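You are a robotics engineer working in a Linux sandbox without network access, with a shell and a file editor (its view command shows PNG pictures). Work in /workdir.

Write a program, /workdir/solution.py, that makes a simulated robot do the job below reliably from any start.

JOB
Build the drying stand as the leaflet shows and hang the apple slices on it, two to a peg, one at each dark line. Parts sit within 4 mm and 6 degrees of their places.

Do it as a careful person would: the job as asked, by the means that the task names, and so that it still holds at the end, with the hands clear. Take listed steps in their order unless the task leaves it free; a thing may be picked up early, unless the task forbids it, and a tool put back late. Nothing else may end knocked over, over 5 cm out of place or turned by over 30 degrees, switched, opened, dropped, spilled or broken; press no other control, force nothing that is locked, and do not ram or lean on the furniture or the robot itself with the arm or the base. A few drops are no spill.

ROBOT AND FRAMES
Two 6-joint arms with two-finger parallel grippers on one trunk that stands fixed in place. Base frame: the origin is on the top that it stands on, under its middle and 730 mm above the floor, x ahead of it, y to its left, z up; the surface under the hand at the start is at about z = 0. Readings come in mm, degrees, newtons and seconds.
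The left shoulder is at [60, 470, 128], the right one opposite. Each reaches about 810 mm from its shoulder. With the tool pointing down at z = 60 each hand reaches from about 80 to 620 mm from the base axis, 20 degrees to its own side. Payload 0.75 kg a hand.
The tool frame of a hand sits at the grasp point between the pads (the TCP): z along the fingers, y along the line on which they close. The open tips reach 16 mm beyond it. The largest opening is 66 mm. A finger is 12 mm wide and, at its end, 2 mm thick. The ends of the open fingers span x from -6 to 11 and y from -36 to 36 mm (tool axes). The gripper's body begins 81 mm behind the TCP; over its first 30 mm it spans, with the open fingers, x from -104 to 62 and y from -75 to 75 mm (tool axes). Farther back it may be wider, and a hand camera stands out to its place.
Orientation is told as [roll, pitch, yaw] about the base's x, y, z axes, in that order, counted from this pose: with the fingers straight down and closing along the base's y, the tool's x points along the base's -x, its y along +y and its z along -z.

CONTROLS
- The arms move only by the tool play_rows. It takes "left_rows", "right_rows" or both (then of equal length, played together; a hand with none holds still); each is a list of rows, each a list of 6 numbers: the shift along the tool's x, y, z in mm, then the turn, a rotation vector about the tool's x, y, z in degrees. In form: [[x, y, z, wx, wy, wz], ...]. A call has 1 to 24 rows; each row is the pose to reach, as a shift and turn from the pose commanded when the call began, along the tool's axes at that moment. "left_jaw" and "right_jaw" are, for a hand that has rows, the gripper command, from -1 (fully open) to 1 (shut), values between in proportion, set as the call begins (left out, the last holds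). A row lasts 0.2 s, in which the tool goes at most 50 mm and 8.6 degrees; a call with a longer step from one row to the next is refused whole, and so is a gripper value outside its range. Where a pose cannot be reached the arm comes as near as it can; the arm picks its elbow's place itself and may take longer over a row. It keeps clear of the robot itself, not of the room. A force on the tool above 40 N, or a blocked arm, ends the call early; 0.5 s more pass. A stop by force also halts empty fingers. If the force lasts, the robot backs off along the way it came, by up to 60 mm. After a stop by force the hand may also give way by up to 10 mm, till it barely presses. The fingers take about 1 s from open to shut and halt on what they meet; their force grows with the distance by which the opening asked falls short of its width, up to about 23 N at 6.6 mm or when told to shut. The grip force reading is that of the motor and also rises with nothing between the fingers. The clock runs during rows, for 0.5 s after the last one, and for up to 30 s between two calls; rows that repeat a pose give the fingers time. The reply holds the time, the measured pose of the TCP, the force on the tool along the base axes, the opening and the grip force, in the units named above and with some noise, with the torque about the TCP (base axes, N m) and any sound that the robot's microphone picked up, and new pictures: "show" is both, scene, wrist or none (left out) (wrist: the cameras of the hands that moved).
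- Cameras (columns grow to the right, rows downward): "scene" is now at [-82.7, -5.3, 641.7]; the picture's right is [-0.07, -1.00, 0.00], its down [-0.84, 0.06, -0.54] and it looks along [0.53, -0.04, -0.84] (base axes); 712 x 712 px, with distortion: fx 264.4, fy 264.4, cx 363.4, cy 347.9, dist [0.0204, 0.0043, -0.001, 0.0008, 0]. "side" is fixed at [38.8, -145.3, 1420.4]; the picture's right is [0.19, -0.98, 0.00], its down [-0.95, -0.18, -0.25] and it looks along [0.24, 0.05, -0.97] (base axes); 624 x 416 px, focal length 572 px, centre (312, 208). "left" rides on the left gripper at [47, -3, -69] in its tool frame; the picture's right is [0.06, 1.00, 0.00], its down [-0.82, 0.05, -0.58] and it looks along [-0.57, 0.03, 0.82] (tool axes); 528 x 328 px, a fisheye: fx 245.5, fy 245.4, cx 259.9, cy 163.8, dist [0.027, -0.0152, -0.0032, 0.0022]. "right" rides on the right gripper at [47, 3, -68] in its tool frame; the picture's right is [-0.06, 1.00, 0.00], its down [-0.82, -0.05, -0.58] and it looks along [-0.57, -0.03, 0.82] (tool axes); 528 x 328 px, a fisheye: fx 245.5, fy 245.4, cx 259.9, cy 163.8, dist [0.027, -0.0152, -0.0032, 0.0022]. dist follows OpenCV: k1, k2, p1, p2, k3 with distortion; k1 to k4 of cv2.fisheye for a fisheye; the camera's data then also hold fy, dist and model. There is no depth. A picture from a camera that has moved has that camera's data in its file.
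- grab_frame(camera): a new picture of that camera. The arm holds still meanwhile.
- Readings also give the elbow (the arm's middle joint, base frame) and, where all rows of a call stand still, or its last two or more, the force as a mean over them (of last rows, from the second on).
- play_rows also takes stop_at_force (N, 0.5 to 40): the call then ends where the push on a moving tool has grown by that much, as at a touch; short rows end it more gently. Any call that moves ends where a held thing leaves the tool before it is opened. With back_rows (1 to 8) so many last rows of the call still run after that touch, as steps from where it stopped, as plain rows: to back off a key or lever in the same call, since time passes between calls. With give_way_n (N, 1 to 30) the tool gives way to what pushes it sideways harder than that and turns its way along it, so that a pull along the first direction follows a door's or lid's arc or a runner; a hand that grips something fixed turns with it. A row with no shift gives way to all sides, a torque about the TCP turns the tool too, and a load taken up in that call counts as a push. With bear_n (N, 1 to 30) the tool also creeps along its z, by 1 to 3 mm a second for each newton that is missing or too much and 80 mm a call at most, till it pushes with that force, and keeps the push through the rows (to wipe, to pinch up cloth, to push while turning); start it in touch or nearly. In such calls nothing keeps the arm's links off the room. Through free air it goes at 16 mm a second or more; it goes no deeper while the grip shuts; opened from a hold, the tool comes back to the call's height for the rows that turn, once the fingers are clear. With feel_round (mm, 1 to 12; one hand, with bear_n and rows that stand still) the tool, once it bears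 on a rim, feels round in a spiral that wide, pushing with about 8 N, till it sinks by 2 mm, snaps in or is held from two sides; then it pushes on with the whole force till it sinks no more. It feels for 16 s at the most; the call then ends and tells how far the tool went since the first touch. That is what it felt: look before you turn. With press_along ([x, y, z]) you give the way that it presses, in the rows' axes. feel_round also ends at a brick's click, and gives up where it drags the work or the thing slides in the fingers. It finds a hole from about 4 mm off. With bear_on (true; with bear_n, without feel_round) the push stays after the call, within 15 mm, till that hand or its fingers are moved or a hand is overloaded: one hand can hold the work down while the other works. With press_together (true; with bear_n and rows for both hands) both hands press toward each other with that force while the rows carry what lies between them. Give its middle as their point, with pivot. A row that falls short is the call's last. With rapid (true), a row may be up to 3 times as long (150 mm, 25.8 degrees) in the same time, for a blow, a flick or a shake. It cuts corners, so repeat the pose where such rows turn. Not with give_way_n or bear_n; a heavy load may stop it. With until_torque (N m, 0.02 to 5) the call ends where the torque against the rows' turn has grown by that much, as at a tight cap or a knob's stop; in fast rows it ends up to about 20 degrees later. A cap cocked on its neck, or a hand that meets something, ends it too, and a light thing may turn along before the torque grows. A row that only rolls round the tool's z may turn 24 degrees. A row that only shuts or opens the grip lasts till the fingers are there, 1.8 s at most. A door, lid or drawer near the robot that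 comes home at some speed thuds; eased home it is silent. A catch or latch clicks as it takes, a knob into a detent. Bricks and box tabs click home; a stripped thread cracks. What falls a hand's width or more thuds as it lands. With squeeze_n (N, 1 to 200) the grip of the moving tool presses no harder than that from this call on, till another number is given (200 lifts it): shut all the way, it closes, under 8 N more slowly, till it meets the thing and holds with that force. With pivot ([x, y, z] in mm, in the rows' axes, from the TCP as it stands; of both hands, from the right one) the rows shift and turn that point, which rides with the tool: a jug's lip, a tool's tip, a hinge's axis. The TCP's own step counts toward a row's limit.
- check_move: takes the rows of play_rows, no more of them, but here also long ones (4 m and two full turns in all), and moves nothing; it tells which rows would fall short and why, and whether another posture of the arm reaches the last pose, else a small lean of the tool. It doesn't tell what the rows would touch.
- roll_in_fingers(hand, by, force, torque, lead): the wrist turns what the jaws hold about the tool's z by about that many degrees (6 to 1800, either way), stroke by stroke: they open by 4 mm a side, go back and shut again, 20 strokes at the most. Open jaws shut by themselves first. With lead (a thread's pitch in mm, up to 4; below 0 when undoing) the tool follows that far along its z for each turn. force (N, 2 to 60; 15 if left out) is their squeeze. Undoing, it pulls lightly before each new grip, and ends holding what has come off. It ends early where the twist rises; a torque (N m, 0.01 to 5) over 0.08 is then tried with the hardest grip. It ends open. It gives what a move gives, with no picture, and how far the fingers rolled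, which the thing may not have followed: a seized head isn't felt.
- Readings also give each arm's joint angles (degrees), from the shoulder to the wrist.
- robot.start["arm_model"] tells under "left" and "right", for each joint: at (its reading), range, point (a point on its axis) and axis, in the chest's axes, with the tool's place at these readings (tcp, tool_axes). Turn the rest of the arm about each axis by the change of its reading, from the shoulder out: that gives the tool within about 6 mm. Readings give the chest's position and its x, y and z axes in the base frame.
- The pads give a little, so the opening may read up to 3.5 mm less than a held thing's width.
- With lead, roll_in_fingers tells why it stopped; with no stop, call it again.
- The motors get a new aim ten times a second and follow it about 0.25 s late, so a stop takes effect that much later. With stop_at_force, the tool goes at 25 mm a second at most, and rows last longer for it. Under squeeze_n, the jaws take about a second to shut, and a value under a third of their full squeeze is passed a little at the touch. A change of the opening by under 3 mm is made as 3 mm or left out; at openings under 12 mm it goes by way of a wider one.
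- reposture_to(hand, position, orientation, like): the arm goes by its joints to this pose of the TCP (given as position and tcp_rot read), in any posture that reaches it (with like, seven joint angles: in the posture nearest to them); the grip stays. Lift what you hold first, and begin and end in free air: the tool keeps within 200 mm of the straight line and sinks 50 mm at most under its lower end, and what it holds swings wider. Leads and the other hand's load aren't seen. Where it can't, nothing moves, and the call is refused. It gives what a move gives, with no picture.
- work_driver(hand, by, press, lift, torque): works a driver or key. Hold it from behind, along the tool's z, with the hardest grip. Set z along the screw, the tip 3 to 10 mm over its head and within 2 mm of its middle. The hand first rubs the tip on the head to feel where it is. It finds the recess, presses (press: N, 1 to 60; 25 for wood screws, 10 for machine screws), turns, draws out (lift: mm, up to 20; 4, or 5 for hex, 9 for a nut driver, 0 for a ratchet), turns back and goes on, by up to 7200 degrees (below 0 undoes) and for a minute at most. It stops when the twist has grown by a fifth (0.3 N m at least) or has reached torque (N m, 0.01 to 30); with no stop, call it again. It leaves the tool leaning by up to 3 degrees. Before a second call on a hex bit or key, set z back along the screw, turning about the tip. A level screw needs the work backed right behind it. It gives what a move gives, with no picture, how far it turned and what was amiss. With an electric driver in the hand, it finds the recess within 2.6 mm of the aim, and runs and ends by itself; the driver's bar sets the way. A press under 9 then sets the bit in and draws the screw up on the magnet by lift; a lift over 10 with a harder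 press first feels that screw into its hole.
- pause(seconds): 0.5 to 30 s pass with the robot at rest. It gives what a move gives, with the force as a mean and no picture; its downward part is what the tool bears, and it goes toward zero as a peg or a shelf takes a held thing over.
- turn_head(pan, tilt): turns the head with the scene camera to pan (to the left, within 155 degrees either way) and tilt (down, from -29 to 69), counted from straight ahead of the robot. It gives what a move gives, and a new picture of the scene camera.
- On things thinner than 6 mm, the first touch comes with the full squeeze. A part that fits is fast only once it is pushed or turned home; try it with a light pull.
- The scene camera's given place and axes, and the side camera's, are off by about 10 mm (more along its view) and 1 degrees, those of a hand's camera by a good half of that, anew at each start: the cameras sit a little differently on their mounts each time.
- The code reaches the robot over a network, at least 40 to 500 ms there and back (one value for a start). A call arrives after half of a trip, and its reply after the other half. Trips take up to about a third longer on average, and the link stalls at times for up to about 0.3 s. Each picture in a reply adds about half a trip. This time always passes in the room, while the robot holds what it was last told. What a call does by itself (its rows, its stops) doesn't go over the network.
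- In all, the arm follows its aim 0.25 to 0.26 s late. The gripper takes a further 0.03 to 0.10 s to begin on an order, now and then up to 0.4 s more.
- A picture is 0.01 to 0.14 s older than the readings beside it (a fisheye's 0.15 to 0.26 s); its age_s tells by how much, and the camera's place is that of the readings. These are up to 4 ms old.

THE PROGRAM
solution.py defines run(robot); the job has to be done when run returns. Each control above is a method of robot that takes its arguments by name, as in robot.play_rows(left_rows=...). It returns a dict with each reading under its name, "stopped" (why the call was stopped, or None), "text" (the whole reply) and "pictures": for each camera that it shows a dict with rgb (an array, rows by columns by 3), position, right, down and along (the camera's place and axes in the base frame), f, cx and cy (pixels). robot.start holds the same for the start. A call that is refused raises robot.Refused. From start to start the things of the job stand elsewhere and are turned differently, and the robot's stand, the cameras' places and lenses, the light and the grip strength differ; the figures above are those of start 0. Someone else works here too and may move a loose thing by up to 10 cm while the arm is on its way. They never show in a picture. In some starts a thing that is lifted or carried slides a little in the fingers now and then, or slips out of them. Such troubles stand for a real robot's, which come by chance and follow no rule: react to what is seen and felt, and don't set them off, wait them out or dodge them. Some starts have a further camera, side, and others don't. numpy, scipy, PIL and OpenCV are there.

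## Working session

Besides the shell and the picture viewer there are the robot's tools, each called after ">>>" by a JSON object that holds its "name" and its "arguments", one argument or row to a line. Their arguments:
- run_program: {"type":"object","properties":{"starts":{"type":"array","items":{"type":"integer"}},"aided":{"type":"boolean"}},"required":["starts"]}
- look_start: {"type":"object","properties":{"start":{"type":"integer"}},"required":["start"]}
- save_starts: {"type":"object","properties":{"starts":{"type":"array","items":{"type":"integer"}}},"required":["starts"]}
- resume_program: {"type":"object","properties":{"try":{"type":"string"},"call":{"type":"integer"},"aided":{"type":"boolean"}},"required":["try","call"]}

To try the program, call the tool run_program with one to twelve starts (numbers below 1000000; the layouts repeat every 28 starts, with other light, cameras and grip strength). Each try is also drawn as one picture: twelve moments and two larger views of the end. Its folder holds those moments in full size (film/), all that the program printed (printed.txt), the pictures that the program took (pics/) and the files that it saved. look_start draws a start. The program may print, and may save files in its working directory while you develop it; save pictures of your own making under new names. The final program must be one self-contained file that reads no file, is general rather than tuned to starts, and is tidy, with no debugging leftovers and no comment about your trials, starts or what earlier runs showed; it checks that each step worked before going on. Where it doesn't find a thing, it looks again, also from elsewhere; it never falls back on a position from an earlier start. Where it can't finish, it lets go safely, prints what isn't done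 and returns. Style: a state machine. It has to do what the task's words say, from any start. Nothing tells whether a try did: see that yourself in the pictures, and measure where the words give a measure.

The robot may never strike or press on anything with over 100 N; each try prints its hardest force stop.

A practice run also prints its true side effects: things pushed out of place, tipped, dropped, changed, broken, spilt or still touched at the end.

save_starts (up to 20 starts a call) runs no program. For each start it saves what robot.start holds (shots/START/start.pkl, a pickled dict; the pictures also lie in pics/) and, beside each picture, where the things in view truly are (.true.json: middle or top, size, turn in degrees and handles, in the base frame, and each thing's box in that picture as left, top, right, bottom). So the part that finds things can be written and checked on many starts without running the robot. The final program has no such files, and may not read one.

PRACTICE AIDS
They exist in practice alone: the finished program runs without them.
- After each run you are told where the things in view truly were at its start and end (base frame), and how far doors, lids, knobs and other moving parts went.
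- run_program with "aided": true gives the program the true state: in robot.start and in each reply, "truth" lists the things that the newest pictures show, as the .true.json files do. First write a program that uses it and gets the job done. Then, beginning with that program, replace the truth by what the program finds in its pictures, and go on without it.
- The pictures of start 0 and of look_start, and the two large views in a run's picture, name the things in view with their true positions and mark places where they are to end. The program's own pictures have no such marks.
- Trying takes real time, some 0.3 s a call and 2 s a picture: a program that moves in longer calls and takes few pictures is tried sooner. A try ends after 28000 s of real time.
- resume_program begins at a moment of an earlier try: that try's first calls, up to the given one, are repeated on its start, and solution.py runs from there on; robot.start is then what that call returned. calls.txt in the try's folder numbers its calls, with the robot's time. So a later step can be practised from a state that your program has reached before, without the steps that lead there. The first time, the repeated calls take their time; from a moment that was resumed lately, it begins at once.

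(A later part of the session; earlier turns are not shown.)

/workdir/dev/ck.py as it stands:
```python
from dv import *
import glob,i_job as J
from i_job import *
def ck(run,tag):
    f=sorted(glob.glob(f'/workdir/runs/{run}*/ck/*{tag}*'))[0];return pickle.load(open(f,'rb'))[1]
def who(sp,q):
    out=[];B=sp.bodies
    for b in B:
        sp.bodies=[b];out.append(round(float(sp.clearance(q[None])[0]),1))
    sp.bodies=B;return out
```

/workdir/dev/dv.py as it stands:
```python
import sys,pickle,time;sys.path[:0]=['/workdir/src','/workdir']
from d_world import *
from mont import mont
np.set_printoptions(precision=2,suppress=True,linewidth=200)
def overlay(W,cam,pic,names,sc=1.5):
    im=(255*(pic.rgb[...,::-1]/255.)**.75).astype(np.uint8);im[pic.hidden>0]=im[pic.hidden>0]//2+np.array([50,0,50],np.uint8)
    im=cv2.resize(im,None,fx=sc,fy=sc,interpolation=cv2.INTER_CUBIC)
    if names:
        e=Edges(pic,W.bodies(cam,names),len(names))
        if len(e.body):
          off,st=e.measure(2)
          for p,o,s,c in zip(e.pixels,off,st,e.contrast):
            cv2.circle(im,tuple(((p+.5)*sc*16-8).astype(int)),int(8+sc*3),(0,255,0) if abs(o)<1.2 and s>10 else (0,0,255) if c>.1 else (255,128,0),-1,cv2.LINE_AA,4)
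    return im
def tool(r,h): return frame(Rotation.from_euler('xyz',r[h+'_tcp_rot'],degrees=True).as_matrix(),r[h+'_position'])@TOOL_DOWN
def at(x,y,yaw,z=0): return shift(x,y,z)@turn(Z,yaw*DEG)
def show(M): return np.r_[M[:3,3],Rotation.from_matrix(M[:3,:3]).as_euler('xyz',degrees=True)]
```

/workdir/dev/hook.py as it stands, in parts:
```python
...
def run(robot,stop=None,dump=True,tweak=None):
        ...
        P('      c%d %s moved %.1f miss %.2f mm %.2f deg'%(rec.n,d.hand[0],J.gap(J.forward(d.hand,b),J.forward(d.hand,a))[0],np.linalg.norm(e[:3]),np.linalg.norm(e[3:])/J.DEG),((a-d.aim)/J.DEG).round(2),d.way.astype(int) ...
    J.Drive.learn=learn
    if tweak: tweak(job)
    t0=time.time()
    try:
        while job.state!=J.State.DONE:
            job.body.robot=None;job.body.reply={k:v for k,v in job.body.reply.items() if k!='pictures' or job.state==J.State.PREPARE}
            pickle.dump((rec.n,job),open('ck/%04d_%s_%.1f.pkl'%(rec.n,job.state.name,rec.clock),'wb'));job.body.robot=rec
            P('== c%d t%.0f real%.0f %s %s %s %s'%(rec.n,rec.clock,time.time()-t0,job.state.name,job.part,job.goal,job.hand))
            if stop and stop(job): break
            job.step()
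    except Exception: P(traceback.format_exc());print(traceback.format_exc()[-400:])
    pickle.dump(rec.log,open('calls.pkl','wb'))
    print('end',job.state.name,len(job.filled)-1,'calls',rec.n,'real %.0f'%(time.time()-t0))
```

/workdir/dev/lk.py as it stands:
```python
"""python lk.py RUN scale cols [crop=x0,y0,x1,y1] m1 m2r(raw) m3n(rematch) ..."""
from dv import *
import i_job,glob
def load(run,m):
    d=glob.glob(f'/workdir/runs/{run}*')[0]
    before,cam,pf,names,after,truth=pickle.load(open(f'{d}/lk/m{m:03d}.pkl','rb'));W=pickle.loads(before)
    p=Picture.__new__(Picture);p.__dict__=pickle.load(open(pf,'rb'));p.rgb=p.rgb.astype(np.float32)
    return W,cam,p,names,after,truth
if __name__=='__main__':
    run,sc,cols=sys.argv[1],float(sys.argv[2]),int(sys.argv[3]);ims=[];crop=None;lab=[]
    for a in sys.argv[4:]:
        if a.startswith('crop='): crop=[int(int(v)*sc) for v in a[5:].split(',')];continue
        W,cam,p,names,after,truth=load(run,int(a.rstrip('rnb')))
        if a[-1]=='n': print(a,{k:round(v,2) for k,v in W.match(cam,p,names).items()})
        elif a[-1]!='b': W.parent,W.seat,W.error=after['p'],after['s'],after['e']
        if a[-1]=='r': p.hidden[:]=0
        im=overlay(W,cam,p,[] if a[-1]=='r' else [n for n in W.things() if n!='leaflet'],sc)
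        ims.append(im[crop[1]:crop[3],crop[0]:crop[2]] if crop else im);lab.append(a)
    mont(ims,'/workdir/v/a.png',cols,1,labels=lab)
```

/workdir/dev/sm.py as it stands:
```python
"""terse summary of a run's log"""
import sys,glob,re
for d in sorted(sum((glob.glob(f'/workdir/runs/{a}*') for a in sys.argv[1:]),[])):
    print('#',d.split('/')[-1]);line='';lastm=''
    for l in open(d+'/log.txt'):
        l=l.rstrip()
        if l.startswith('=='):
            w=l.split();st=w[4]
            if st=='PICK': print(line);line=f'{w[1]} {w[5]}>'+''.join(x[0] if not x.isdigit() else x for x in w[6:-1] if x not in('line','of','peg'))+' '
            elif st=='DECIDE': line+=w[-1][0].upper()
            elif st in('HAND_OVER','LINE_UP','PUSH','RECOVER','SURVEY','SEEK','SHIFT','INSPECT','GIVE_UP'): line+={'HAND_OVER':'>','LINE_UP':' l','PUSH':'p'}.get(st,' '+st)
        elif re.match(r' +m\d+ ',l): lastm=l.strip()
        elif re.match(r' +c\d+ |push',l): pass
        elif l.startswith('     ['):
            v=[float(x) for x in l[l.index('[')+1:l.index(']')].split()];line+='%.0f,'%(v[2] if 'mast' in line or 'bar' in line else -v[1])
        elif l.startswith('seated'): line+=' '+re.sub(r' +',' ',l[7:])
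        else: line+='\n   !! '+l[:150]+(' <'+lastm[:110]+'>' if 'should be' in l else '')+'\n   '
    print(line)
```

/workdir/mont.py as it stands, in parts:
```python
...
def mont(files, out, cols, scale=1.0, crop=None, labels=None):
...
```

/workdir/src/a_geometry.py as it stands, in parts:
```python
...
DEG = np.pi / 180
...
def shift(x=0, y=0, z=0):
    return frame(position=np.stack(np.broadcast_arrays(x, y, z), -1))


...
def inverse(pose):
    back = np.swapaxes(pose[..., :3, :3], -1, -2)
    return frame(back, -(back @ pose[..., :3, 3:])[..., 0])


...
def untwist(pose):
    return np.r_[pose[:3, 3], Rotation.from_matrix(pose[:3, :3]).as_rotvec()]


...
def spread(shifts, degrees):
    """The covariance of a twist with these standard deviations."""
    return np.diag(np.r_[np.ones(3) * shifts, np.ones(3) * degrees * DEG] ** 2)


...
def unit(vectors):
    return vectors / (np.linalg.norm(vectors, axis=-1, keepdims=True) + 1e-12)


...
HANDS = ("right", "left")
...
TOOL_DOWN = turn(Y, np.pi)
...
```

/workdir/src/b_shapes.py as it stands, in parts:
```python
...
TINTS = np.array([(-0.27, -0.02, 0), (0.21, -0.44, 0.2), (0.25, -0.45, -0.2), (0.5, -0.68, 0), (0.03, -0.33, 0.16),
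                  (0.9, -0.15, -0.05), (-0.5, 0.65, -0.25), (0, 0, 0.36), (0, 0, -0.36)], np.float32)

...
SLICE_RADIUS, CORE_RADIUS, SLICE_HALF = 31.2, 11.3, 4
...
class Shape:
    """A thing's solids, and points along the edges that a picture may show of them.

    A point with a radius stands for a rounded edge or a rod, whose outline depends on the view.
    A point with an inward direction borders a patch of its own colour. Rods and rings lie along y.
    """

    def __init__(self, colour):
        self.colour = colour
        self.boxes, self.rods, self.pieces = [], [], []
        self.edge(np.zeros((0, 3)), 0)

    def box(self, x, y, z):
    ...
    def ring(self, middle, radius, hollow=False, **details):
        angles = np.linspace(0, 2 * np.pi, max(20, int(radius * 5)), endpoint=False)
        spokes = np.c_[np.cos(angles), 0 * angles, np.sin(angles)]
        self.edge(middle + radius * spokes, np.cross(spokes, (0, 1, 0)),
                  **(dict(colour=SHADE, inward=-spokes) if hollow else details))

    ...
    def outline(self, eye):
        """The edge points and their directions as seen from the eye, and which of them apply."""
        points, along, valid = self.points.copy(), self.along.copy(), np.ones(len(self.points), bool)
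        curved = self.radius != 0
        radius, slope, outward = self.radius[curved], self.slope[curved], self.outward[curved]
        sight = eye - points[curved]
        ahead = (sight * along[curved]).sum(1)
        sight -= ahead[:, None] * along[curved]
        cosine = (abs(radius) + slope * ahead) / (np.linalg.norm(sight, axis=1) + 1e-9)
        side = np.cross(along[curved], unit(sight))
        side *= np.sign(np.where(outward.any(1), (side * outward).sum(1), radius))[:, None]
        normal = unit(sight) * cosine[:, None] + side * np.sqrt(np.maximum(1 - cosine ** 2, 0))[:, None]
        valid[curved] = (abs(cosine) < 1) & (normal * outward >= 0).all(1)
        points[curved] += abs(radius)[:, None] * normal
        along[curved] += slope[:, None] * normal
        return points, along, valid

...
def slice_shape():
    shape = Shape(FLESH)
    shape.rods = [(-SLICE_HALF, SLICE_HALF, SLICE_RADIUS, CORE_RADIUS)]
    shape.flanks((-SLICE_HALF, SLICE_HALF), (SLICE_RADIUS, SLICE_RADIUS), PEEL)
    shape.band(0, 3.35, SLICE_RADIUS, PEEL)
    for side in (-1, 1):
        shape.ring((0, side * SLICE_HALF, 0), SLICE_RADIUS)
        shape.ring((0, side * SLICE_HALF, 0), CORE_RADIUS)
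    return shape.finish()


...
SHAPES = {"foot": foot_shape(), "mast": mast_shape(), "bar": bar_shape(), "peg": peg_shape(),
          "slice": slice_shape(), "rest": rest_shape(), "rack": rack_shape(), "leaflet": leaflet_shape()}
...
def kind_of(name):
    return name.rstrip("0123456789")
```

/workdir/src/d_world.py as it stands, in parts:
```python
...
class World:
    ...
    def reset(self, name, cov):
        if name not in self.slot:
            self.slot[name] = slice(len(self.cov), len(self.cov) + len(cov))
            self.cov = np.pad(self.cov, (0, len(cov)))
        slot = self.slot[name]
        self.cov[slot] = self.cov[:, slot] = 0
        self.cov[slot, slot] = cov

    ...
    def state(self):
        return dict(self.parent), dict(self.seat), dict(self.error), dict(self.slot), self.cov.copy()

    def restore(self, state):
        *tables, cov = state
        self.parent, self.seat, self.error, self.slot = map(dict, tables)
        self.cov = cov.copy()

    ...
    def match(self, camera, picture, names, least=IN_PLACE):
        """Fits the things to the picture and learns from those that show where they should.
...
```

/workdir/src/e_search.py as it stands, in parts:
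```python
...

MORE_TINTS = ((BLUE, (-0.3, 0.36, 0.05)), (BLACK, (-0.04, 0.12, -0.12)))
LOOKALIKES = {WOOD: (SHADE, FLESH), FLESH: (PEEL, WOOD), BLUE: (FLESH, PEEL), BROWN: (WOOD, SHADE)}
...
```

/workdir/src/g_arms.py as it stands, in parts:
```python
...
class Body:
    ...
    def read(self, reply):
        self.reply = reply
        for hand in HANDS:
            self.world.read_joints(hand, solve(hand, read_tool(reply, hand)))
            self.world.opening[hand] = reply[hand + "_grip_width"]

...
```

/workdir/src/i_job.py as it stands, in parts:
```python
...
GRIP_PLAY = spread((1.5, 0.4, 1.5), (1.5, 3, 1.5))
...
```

```bash
cd /workdir; grep -A28 "PICK slice0" runs/019_start12/log.txt | tail -16 | cut -c1-140;  grep -A48 "PICK slice0" runs/019_start12/log.txt | tail -20 | cut -c1-140; cd dev; python lk.py 019_start4 1 1 99; cp ../v/a.png ../v/b.png
```

```text
      c310 r moved 254.0 miss 0.41 mm 0.22 deg [ 0.01  0.09 -0.04 -0.04  0.12  0.17] [-1  1 -1  1 -1 -1]
   m202 c311 r foot:0.81 mast:0.97 bar:0.70 p2:0.95 s4:0.73
   m203 c311 r s0:0.73
   m204 c311 r s0:0.73
   m205 c311 r s0:0.67
== c311 t619 real683 LINE_UP slice0 inner line of peg 2 right
      c312 r moved 13.6 miss 1.04 mm 0.17 deg [ 0.    0.04 -0.15 -0.01 -0.04 -0.08] [-1  1 -1  1 -1 -1]
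   m206 c313 r foot:0.91 mast:0.94 bar:0.86 p2:0.94 s4:0.67
   m207 c313 r s0:0.68
   m208 c313 r s0:0.67
   m209 c313 r s0:0.67
      c314 r moved 3.1 miss 0.65 mm 0.16 deg [-0.15 -0.11  0.06  0.16 -0.04 -0.22] [-1  1 -1  0  1 -1]
   m210 c315 r foot:0.93 mast:0.90 bar:0.92 p2:0.91
   m211 c315 r s0:0.68
   m212 c315 r s0:0.67
   m213 c315 r s0:0.71
== c315 t624 real690 PUSH slice0 inner line of peg 2 right
push [ -0.1 -83.8   6.2  -0.    0.2   0. ]
      c316 r moved 77.9 miss 0.92 mm 0.24 deg [ 0.04  0.07  0.01  0.18  0.01 -0.2 ] [-1  1 -1  1  1 -1]
   m214 c317 r foot:0.96 mast:0.88 bar:0.86 p2:0.94 p3:1.00 s4:0.90
   m215 c317 r s0:0.53
   m216 c317 r s0:0.55
   m217 c317 r s0:0.77
     [-9.9 -6.8 -1.  -1.2  7.8  1.5] [-3.4, -4.4, -2.6]
      c318 r moved 10.6 miss 1.02 mm 0.42 deg [ 0.09 -0.19  0.2   0.09 -0.21 -0.3 ] [ 1  1 -1 -1  1  1]
== c318 t631 real701 RELEASE slice0 inner line of peg 2 right
      c319 r moved 5.8 miss 0.77 mm 0.12 deg [ 0.04  0.1  -0.22 -0.07  0.1   0.17] [-1  1  1 -1 -1  1]
      c322 r moved 59.2 miss 0.97 mm 0.42 deg [ 0.08  0.21 -0.13 -0.24  0.26  0.18] [-1 -1 -1  0  1  0]
   m218 c323 r foot:0.86 mast:0.83 bar:0.97 p2:0.98 s0:0.32 p3:0.68 s4:0.87
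   m219 c323 r foot:0.86 mast:0.82 bar:0.97 p2:0.98 s0:0.30 p3:0.68 s4:0.84
   m220 c323 r foot:0.85 mast:0.83 bar:0.98 p2:0.98 s0:0.28 p3:0.68 s4:0.85
the slice0 is not where it should be
== c323 t640 real715 RECOVER slice0 inner line of peg 2 None
      c326 r moved 324.2 miss 1.42 mm 0.30 deg [-0.11 -0.13 -0.07 -0.18  0.02 -0.  ] [-1 -1  1 -1  1  1]
== c328 t650 real721 SURVEY slice0 inner line of peg 2 None
   m221 c329 s foot:0.98 mast:0.93 bar:0.89 p0:0.87 p1:0.76 p2:0.52 s0:0.79 p3:0.47 s4:0.70
```

```bash
cd /workdir/dev; python lk.py 019_start12 1.25 2 211 211r 217 217r 218; python - <<'E'
import cv2,numpy as np
a=cv2.imread('/workdir/v/a.png');b=cv2.imread('/workdir/v/b.png');h,w=a.shape[0]//3,a.shape[1]//2
a[2*h:3*h,w:2*w]=cv2.resize(b,(w,h));cv2.imwrite('/workdir/v/a.png',a)
E
```

```text
(no output)
```

View /workdir/v/a.png

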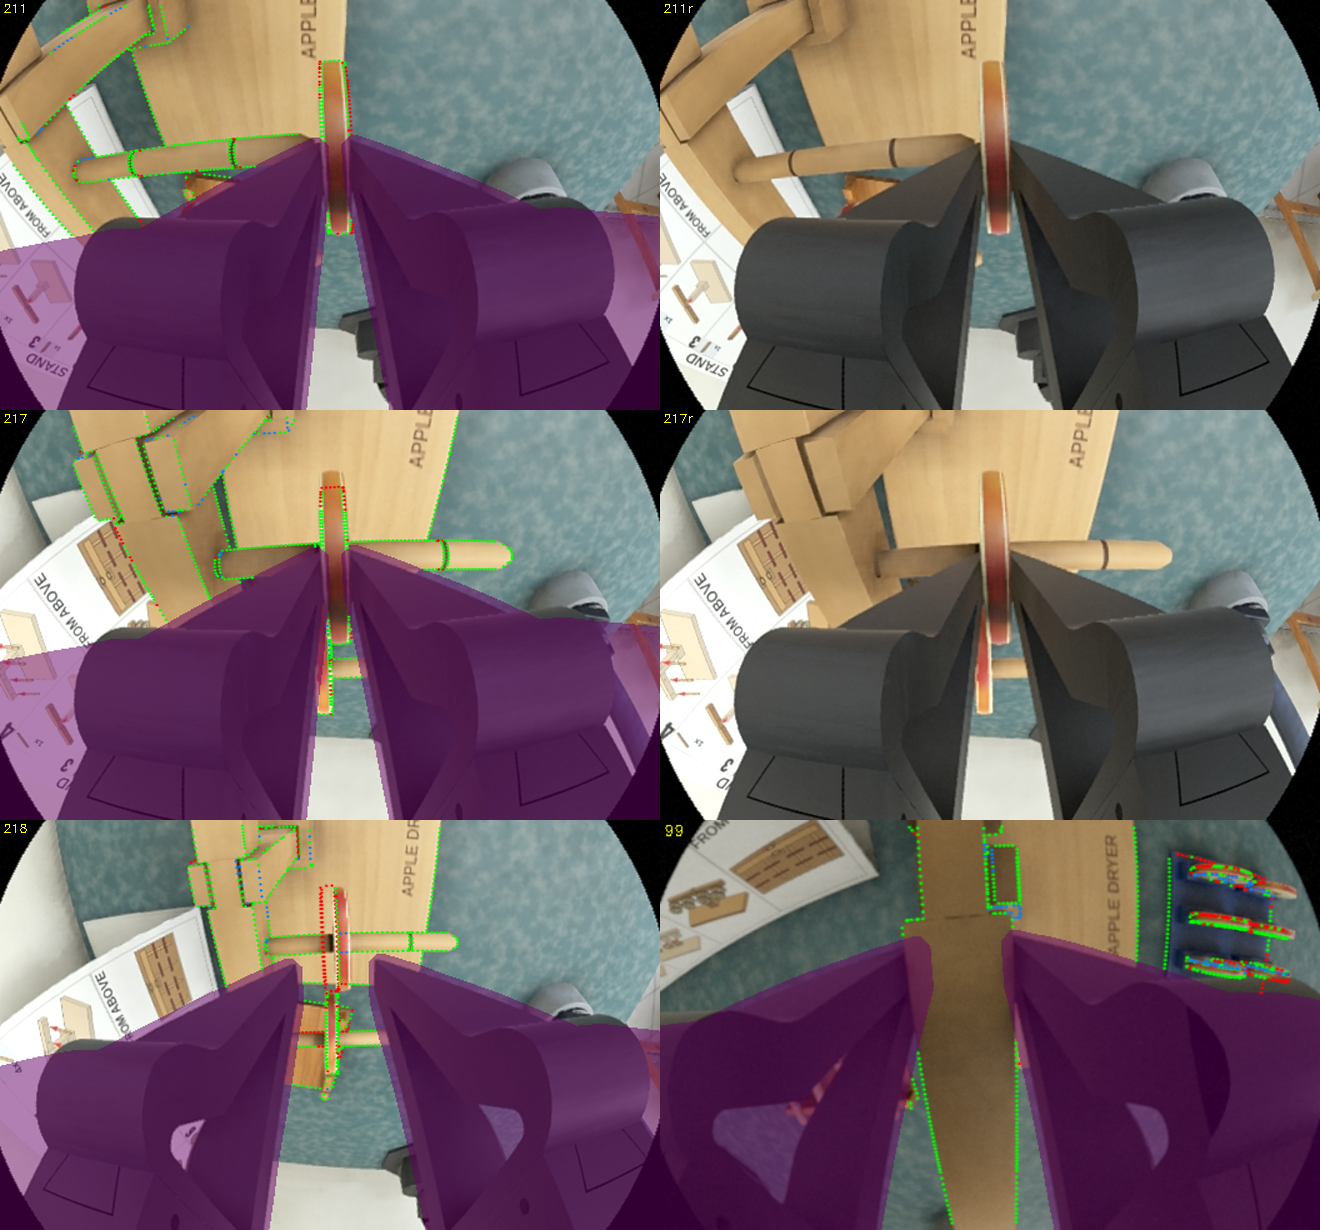

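```bash
cd /workdir/dev; grep -B1 -A8 "PICK slice0" ../runs/019_start12/log.txt | grep " m[0-9]" | cut -c1-150; python lk.py 019_start12 4.5 6 crop=240,40,300,200 211 211r 217r 198 198r 218r; python res.py slice 019_start12
```

```text
   m197 c298 r rack:0.71 s0:0.76 s1:0.97 s2:0.93 s3:0.90 s7:0.92
   m198 c300 r rack:0.62 s0:0.88 s1:0.86 s2:0.93 s3:0.88
   m199 c307 r s0:0.74
2 [-0.  -2.4 -0. ] [0.  2.4 0. ] n 62 d [-0.04 -0.   -0.6 ] sd [0.03 2.   0.19]
3 [31.2 -3.4  0. ] [31.2 -3.4 -1.3] n 180 d [ 0.14  0.29 -0.31] sd [0.05 0.01 0.04]
5 [31.2 -4.   0. ] [31.2 -4.  -1.3] n 131 d [-0.24 -0.1   0.26] sd [0.05 0.01 0.1 ]
6 [11.3 -4.   0. ] [11.2 -4.  -1.3] n 59 d [-0.21 -0.23  0.67] sd [0.18 0.04 0.12]
7 [31.2  4.   0. ] [31.2  4.  -1.3] n 135 d [ 0.04 -0.32 -0.21] sd [0.04 0.01 0.05]
8 [11.3  4.   0. ] [11.2  4.  -1.3] n 24 d [-0.37  0.05 -1.33] sd [0.24 0.09 0.16]
```

View /workdir/v/a.png

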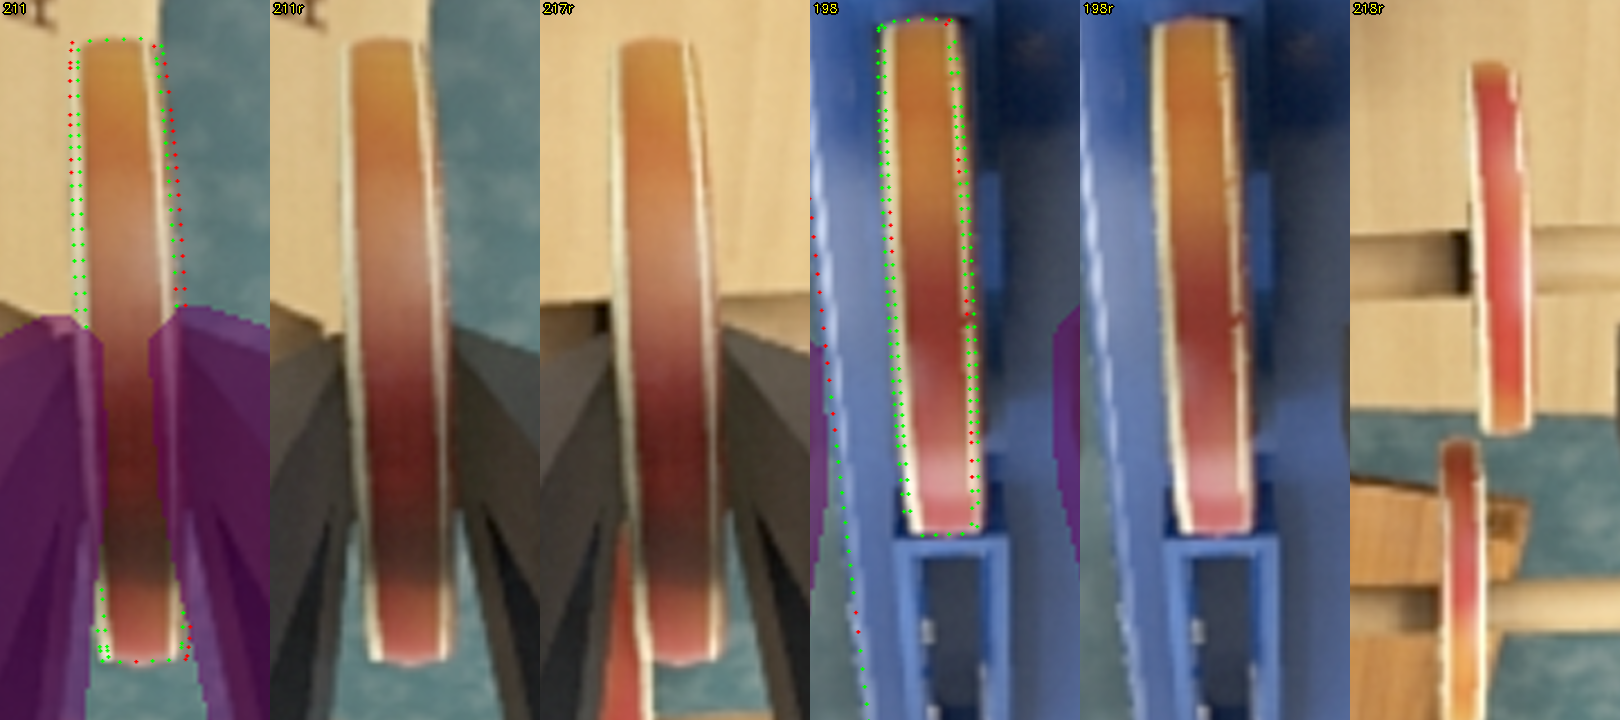

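```bash
cd /workdir; sed -i 's/shape.band(0, 3.35, SLICE_RADIUS, PEEL)/shape.band(0, 3, SLICE_RADIUS, PEEL)/; s/shape.ring((0, side \* SLICE_HALF, 0), SLICE_RADIUS)/shape.ring((0, side * 3.85, 0), SLICE_RADIUS)/' src/b_shapes.py; cd dev; cat > slid.py <<'E'
from lk import *
import os
for d in sorted(sum((glob.glob(f'/workdir/runs/{a}*') for a in sys.argv[1:]),[])):
    last={};out=[]
    for f in sorted(os.listdir(d+'/lk')):
        if f[0]!='m': continue
        before,cam,pf,names,after,truth=pickle.load(open(f'{d}/lk/{f}','rb'))
        for n in names:
            h=after['p'].get(n)
            if h in HANDS:
                S=after['s'][n]
                if (n,h) in last:
                    m=SHAPES[kind_of(n)].middle*0;t=untwist(S@inverse(last[n,h]));
                    if np.linalg.norm(t[:3])>1.5 or np.linalg.norm(t[3:])>2*DEG*(kind_of(n)!='slice')+99*(kind_of(n)=='slice'): out.append('%s %s %s'%(f[1:4],n,(t/np.repeat([1,DEG],3)).round(1)))
                last[n,h]=S
    print(d[-11:],*out[:8],sep='\n  ')
E
python slid.py 016 017 018 019; python - <<'E'
from lk import *
for m in (197,198,199,203,207,211,215,218):
    W,cam,p,names,after,truth=load('019_start12',m);print(m,{k:round(v,2) for k,v in W.match(cam,p,names).items() if 'sl' in k})
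E
```

```text
/016_start1
016_start12
017_start12
  064 mast [-0.3  0.   5.   0.3  0.8 -0.1]
  078 bar [ 1.1 -0.1  2.1  0.  -4.5  0.5]
/017_start3
  063 mast [ 0.9  0.   4.5  0.1 -0.3  0.2]
018_start13
  086 bar [ 0.1  0.   0.9 -0.  -4.9 -0.2]
  285 peg3 [-0.4 -0.1  0.3 -0.1  1.8  0.8]
  286 peg3 [ 0.4  0.1 -0.3  0.1 -1.8 -0.8]
  289 peg3 [-0.3 -0.1  0.2 -0.   2.1  0.6]
/018_start4
/019_start1
  064 mast [ 1.2  0.1  2.9  0.5  0.5 -0. ]
  144 peg2 [-2.7 -0.1  7.5 -0.2 27.3  0.6]
019_start12
  169 peg0 [-0.8 -0.   0.2  0.   2.7 -0. ]
  216 slice0 [-0.9  0.   2.   1.2 -2.  -0.3]
  217 slice0 [-2.3 -0.4  7.1 -2.5 -5.5 -0.7]
  229 slice5 [-0.2  0.1  3.9  1.  -0.4  0.4]
  232 slice5 [ 0.1  0.5 -4.4 -1.2  0.1 -1.8]
  238 slice5 [-4.4 -0.8 11.1 -0.4 -8.8  0.2]
  240 slice5 [  2.7   0.8 -11.2   0.5   8.7   0. ]
  257 slice1 [-0.8 -0.3 11.5  0.2 -1.5  0.1]
/019_start4
197 {'slice0': np.float64(0.98), 'slice1': np.float64(0.96), 'slice2': np.float64(0.95), 'slice3': np.float64(0.89), 'slice7': np.float64(0.92)}
198 {'slice0': np.float64(0.99), 'slice1': np.float64(0.91), 'slice2': np.float64(0.93), 'slice3': np.float64(0.89)}
199 {'slice0': np.float64(0.92)}
203 {'slice0': np.float64(0.79)}
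207 {'slice0': np.float64(0.71)}
211 {'slice0': np.float64(0.73)}
215 {'slice0': np.float64(0.65)}
218 {'slice0': np.float64(0.29), 'slice4': np.float64(0.89)}
```

```bash
cd /workdir
python - <<'E'
p='src/b_shapes.py';s=open(p).read()
s=s.replace("""    A point with an inward direction borders a patch of its own colour. Rods and rings lie along y.""","""    A point with an inward direction borders a patch of its own colour; one with an outward direction
    shows from that side only. Rods and rings lie along y.""")
s=s.replace("""        points, along, valid = self.points.copy(), self.along.copy(), np.ones(len(self.points), bool)
""","""        points, along = self.points.copy(), self.along.copy()
        valid = ~self.outward.any(1) | ((unit(eye - points) * self.outward).sum(1) > 0.2)
""")
s=s.replace("""        shape.ring((0, side * 3.85, 0), SLICE_RADIUS)
        shape.ring((0, side * SLICE_HALF, 0), CORE_RADIUS)""","""        for radius in (SLICE_RADIUS, CORE_RADIUS):
            shape.ring((0, side * SLICE_HALF, 0), radius, outward=(0, side, 0))""")
open(p,'w').write(s)
E
cd dev; python - <<'E'
from lk import *
from i_job import GRIP_PLAY
for m in (197,198,199,203,207,211,215,218):
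    W,cam,p,names,after,truth=load('019_start12',m);print(m,{k:float(round(v,2)) for k,v in W.match(cam,p,names).items() if 'sl' in k})
import os
for f in sorted(os.listdir('/workdir/runs/019_start12/lk')):
    if f[0]=='m' and 180<int(f[1:4])<260:
        W,cam,p,names,after,truth=load('019_start12',int(f[1:4]))
        if W.parent[names[0]]=='right' and not hasattr(p,'x') and globals().get('lastf')!=p.file:
            lastf=p.file;n=names[0];r=[]
            for dz in (0,5,-5):
                st=W.state();W.seat[n]=shift(z=dz)@inverse(shift(0,0,21)@TOOL_DOWN@shift(z=-9));W.reset(n,spread((3,.4,3),(1,.01,1)));s=W.match(cam,p,[n]);r+=[*W.seat[n][[0,2],3],s.get(n,0)];W.restore(st)
            print(f,n,np.round(r,2))
E
```

```text
197 {'slice0': 0.96, 'slice1': 0.95, 'slice2': 0.91, 'slice3': 0.84, 'slice7': 0.89}
198 {'slice0': 0.99, 'slice1': 0.72, 'slice2': 0.93, 'slice3': 0.85}
199 {'slice0': 0.84}
203 {'slice0': 1.0}
207 {'slice0': 0.97}
211 {'slice0': 0.97}
215 {'slice0': 0.72}
218 {'slice0': 0.91, 'slice4': 0.96}
m181.pkl slice4 [ 0.41 30.7   0.94 -0.14 33.94  0.95  0.44 30.65  0.94]
m183.pkl slice4 [ 0.43 30.77  0.97  0.37 30.91  0.98  0.44 30.7   0.94]
m187.pkl slice4 [ 0.46 30.76  0.97  0.4  30.87  0.97  0.46 30.69  0.92]
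m191.pkl slice4 [-0.22 33.88  0.95 -0.36 34.3   0.95  0.19 31.01  0.94]
m199.pkl slice0 [ 0.43 30.13  0.82  0.32 30.42  0.75  0.52 29.9   0.77]
m203.pkl slice0 [ 0.42 30.48  0.98  0.38 30.44  0.98  0.53 30.24  1.  ]
m207.pkl slice0 [ 0.24 30.72  0.98 -2.2  33.79  0.91  0.32 30.54  0.97]
m211.pkl slice0 [ 0.22 30.71  0.97 -2.09 33.58  0.93  0.35 30.17  0.98]
m215.pkl slice0 [-1.8  32.88  0.94 -2.39 33.68  0.94 -1.76 32.4   0.86]
m228.pkl slice5 [-0.89 35.72  0.98 -1.   35.97  0.98 -0.8  35.41  0.93]
m232.pkl slice5 [-0.41 30.14  0.79 -0.58 30.65  0.98 -0.45 30.46  0.88]
m236.pkl slice5 [-0.74 31.18  0.71 -1.7  37.63  0.88 -0.68 31.09  0.66]
m240.pkl slice5 [-0.72 31.05  0.71 -0.8  31.37  0.69 -0.68 31.08  0.68]
m244.pkl slice5 [-0.72 31.5   0.6  -1.78 37.93  0.91 -0.62 31.27  0.63]
m255.pkl slice1 [-0.38 33.01  0.94 -1.27 40.34  1.    0.13 29.05  0.9 ]
m259.pkl slice1 [-0.48 31.43  0.99 -0.55 31.67  0.99 -0.42 31.25  0.98]
```

```bash
cd /workdir/dev; cat > t30.py <<'E'
from lk import *
ims=[]
for m in map(int,sys.argv[2:]):
    W,cam,p,names,after,truth=load(sys.argv[1],m);n=names[0]
    W.seat[n]=shift(z=.5)@inverse(shift(0,0,21)@TOOL_DOWN@shift(z=-9));W.reset(n,spread((.3,.4,.3),(1,.01,1)));s=W.match(cam,p,[n]);print(m,s)
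    ims.append(overlay(W,cam,p,[n],4.5)[30*4:205*4+100,235*4+120:300*4+150])
mont(ims,'/workdir/v/a.png',len(ims),1)
E
python t30.py 019_start12 191 215 228 236 244 255
```

```text
191 {'slice4': np.float64(0.9393939393939394)}
215 {'slice0': np.float64(0.7230769230769231)}
228 {'slice5': np.float64(0.967741935483871)}
236 {'slice5': np.float64(0.7457627118644068)}
244 {'slice5': np.float64(0.639344262295082)}
255 {'slice1': np.float64(0.9552238805970149)}
```

View /workdir/v/a.png

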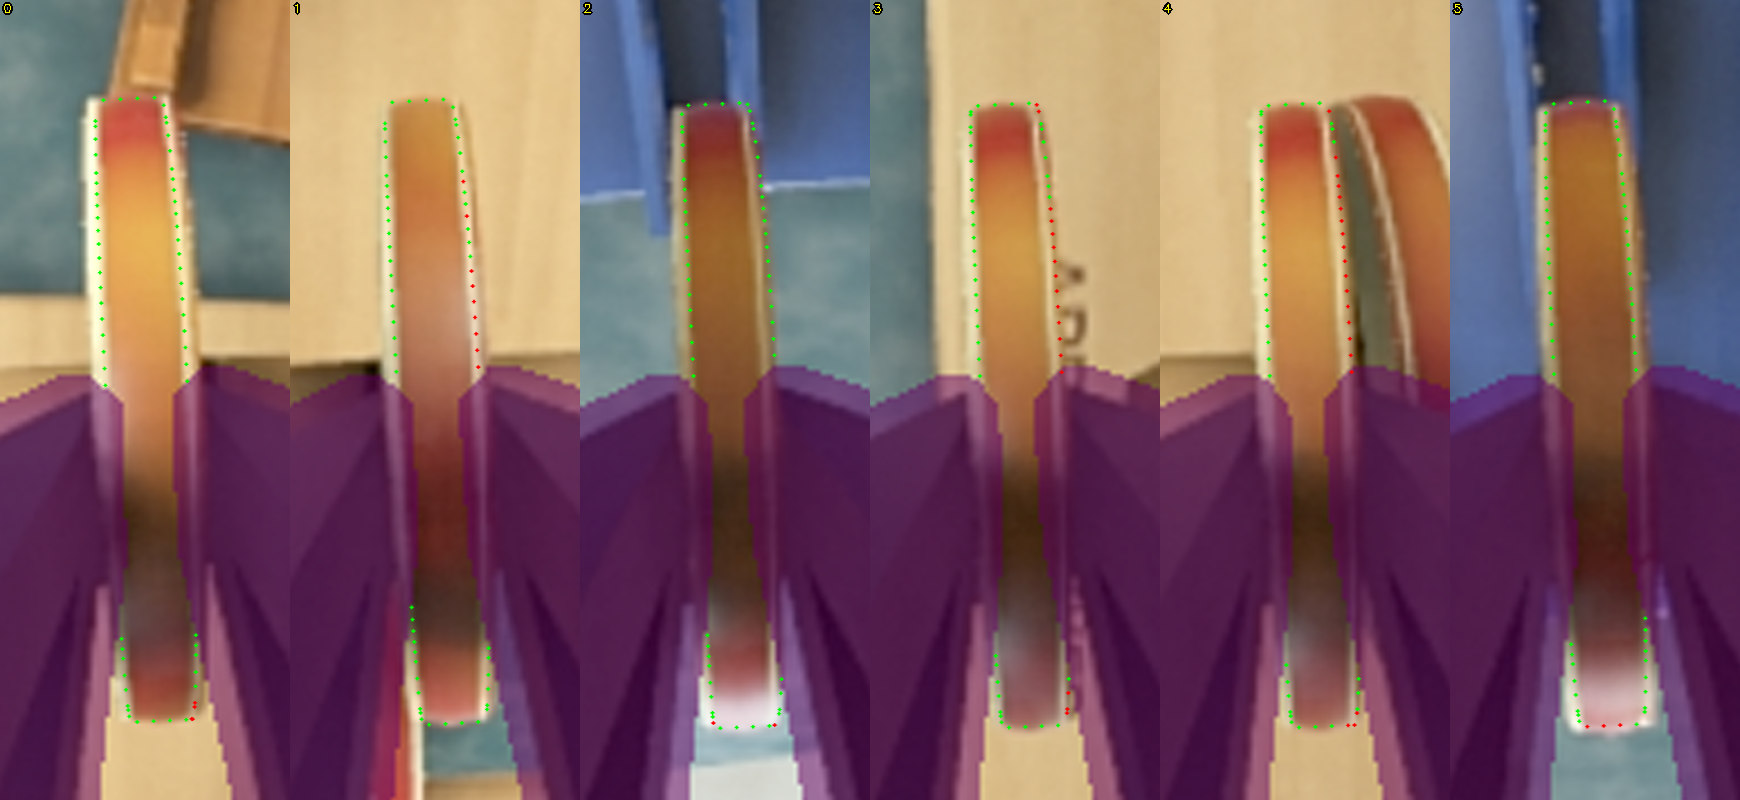

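```bash
cd /workdir; sed -i 's/shape.band(0, 3, SLICE_RADIUS, PEEL)/shape.band(0, 2.75, SLICE_RADIUS, PEEL)/; s/(0.9, -0.15, -0.05), (-0.5/(0.7, -0.4, 0), (-0.5/' src/b_shapes.py; sed -i 's/MORE_TINTS = ((BLUE, (-0.3, 0.36, 0.05)), /MORE_TINTS = ((BLUE, (-0.3, 0.36, 0.05)), (PEEL, (0.9, -0.15, -0.05)), /' src/e_search.py; cd dev; cat > t31.py <<'E'
from lk import *
import os
lastf=None
for f in sorted(os.listdir('/workdir/runs/019_start12/lk')):
    if f[0]=='m' and 180<int(f[1:4])<310:
        W,cam,p,names,after,truth=load('019_start12',int(f[1:4]))
        if W.parent[names[0]]=='right' and lastf!=p.file:
            lastf=p.file;n=names[0];r=[]
            for dx,dz in ((0,0),(0,5),(0,-5),(4,0)):
                st=W.state();W.seat[n]=shift(dx,0,dz)@inverse(shift(0,0,21)@TOOL_DOWN@shift(z=-9));W.reset(n,spread((3,.4,3),(1,.01,1)));s=W.match(cam,p,[n]);r+=['%4.1f %4.1f %.2f |'%(*W.seat[n][[0,2],3],s.get(n,0))];W.restore(st)
            print(f[1:4],n[-1],*r)
E
python t31.py
```

```text
181 4  0.4 30.6 0.99 |  0.4 30.7 1.00 |  0.5 30.4 0.99 |  0.5 30.4 0.99 |
183 4  0.5 30.6 1.00 |  0.5 30.8 1.00 |  0.6 30.5 0.99 |  0.5 30.6 1.00 |
187 4  0.5 30.6 1.00 |  0.5 30.8 1.00 |  0.6 30.5 0.99 |  0.5 30.6 1.00 |
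191 4  0.3 30.9 1.00 |  0.2 31.1 1.00 |  0.4 30.7 0.99 |  0.4 30.8 0.99 |
199 0  0.4 30.3 1.00 |  0.2 30.7 0.97 |  0.3 30.4 1.00 |  0.2 30.4 1.00 |
203 0  0.3 30.5 0.99 |  0.1 30.8 1.00 |  0.4 30.3 0.99 |  0.3 30.4 0.99 |
207 0  0.1 30.8 0.96 | -0.1 32.1 0.97 |  0.2 30.5 0.99 | -0.0 32.0 0.97 |
211 0 -0.0 32.0 0.97 | -0.2 32.2 0.97 |  0.2 30.4 0.99 |  0.1 30.8 0.97 |
215 0 -0.0 30.8 0.99 | -0.2 31.2 1.00 |  0.1 30.6 0.99 |  0.1 30.7 0.99 |
228 5 -1.0 35.7 0.98 | -1.2 36.1 1.00 | -0.9 35.6 0.98 | -1.0 35.6 0.98 |
232 5 -0.6 30.9 1.00 | -0.7 31.1 0.98 | -0.5 30.5 1.00 | -0.6 30.8 1.00 |
236 5 -0.8 31.2 0.98 | -0.8 31.3 0.98 | -0.7 30.8 1.00 | -0.7 31.0 1.00 |
240 5 -0.7 31.0 0.98 | -1.3 34.8 0.92 | -0.7 30.8 1.00 | -0.7 31.2 1.00 |
244 5 -2.8 33.7 0.98 | -3.0 34.1 1.00 | -0.6 30.7 1.00 | -0.8 31.6 0.97 |
255 1  0.2 29.1 1.00 | -1.1 40.0 0.89 |  0.3 28.9 1.00 |  0.1 30.4 1.00 |
259 1 -0.4 31.1 0.99 | -0.4 31.3 0.99 | -0.1 29.5 0.99 | -0.3 31.0 0.97 |
261 1 -0.4 31.2 0.99 | -0.5 31.4 0.99 | -0.3 31.0 0.99 | -0.4 31.1 0.99 |
265 1 -0.4 31.1 0.99 | -0.4 31.3 0.99 | -0.3 31.0 0.99 | -0.3 31.1 0.99 |
267 1 -0.8 32.9 0.94 | -1.4 35.3 0.92 | -0.5 31.2 0.97 | -0.7 32.2 0.97 |
277 6  0.2 30.3 0.99 | -0.9 39.7 0.86 |  0.5 28.6 0.97 |  0.2 30.4 0.97 |
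281 6  0.4 28.8 0.99 |  0.0 30.9 1.00 |  0.4 28.8 0.99 |  0.1 30.7 0.99 |
283 6 -0.1 30.9 0.99 | -0.2 31.2 1.00 |  0.3 28.9 0.97 |  0.0 30.8 0.99 |
285 6 -0.0 30.9 1.00 | -0.2 31.1 1.00 |  0.3 28.8 0.97 |  0.1 30.8 0.99 |
289 6 -0.6 36.5 0.93 | -1.1 40.1 0.91 |  0.1 31.0 0.76 | -0.4 34.7 0.89 |
295 2 -0.7 28.2 0.95 | -0.7 28.3 0.95 | -0.5 28.1 0.97 | -0.6 28.1 0.96 |
299 2 -0.8 28.9 1.00 | -0.9 29.0 0.97 | -0.8 28.7 1.00 | -0.8 28.8 1.00 |
303 2 -0.8 28.8 1.00 | -0.8 29.0 0.99 | -0.7 28.7 1.00 | -0.7 28.8 1.00 |
305 2 -0.8 28.8 0.96 | -0.8 29.0 0.95 | -0.7 28.7 0.96 | -0.7 28.8 0.96 |
308 2 -0.7 28.8 0.96 | -0.7 28.9 0.96 | -0.6 28.6 0.96 | -0.6 28.7 0.96 |
```

```bash
cd /workdir; wc -l src/*.py dev/*.py; cat solution.py
```

```text
   159 src/a_geometry.py
   316 src/b_shapes.py
   199 src/c_vision.py
   201 src/d_world.py
    98 src/e_search.py
    91 src/f_plan.py
   154 src/g_arms.py
   157 src/h_grips.py
   355 src/i_job.py
   131 dev/base.py
    10 dev/ck.py
    36 dev/dry.py
    17 dev/dv.py
    24 dev/exp_peg.py
    57 dev/hook.py
    15 dev/lay.py
    19 dev/lk.py
    20 dev/res.py
    16 dev/slid.py
    18 dev/sm.py
    14 dev/t1.py
    54 dev/t10.py
    13 dev/t11.py
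    34 dev/t12.py
     4 dev/t13.py
    21 dev/t14.py
    12 dev/t15.py
    28 dev/t16.py
     9 dev/t17.py
    12 dev/t18.py
    14 dev/t19.py
    16 dev/t2.py
    11 dev/t20.py
    12 dev/t21.py
    36 dev/t22.py
    30 dev/t22b.py
    48 dev/t3.py
     7 dev/t30.py
    11 dev/t31.py
     9 dev/t4.py
    18 dev/t5.py
    31 dev/t6.py
    34 dev/t7.py
     4 dev/t8.py
    36 dev/t9.py
   224 dev/vis.py
  2835 total
import sys; sys.path.insert(0,'/workdir/dev'); import hook
def run(robot): hook.run(robot)
```

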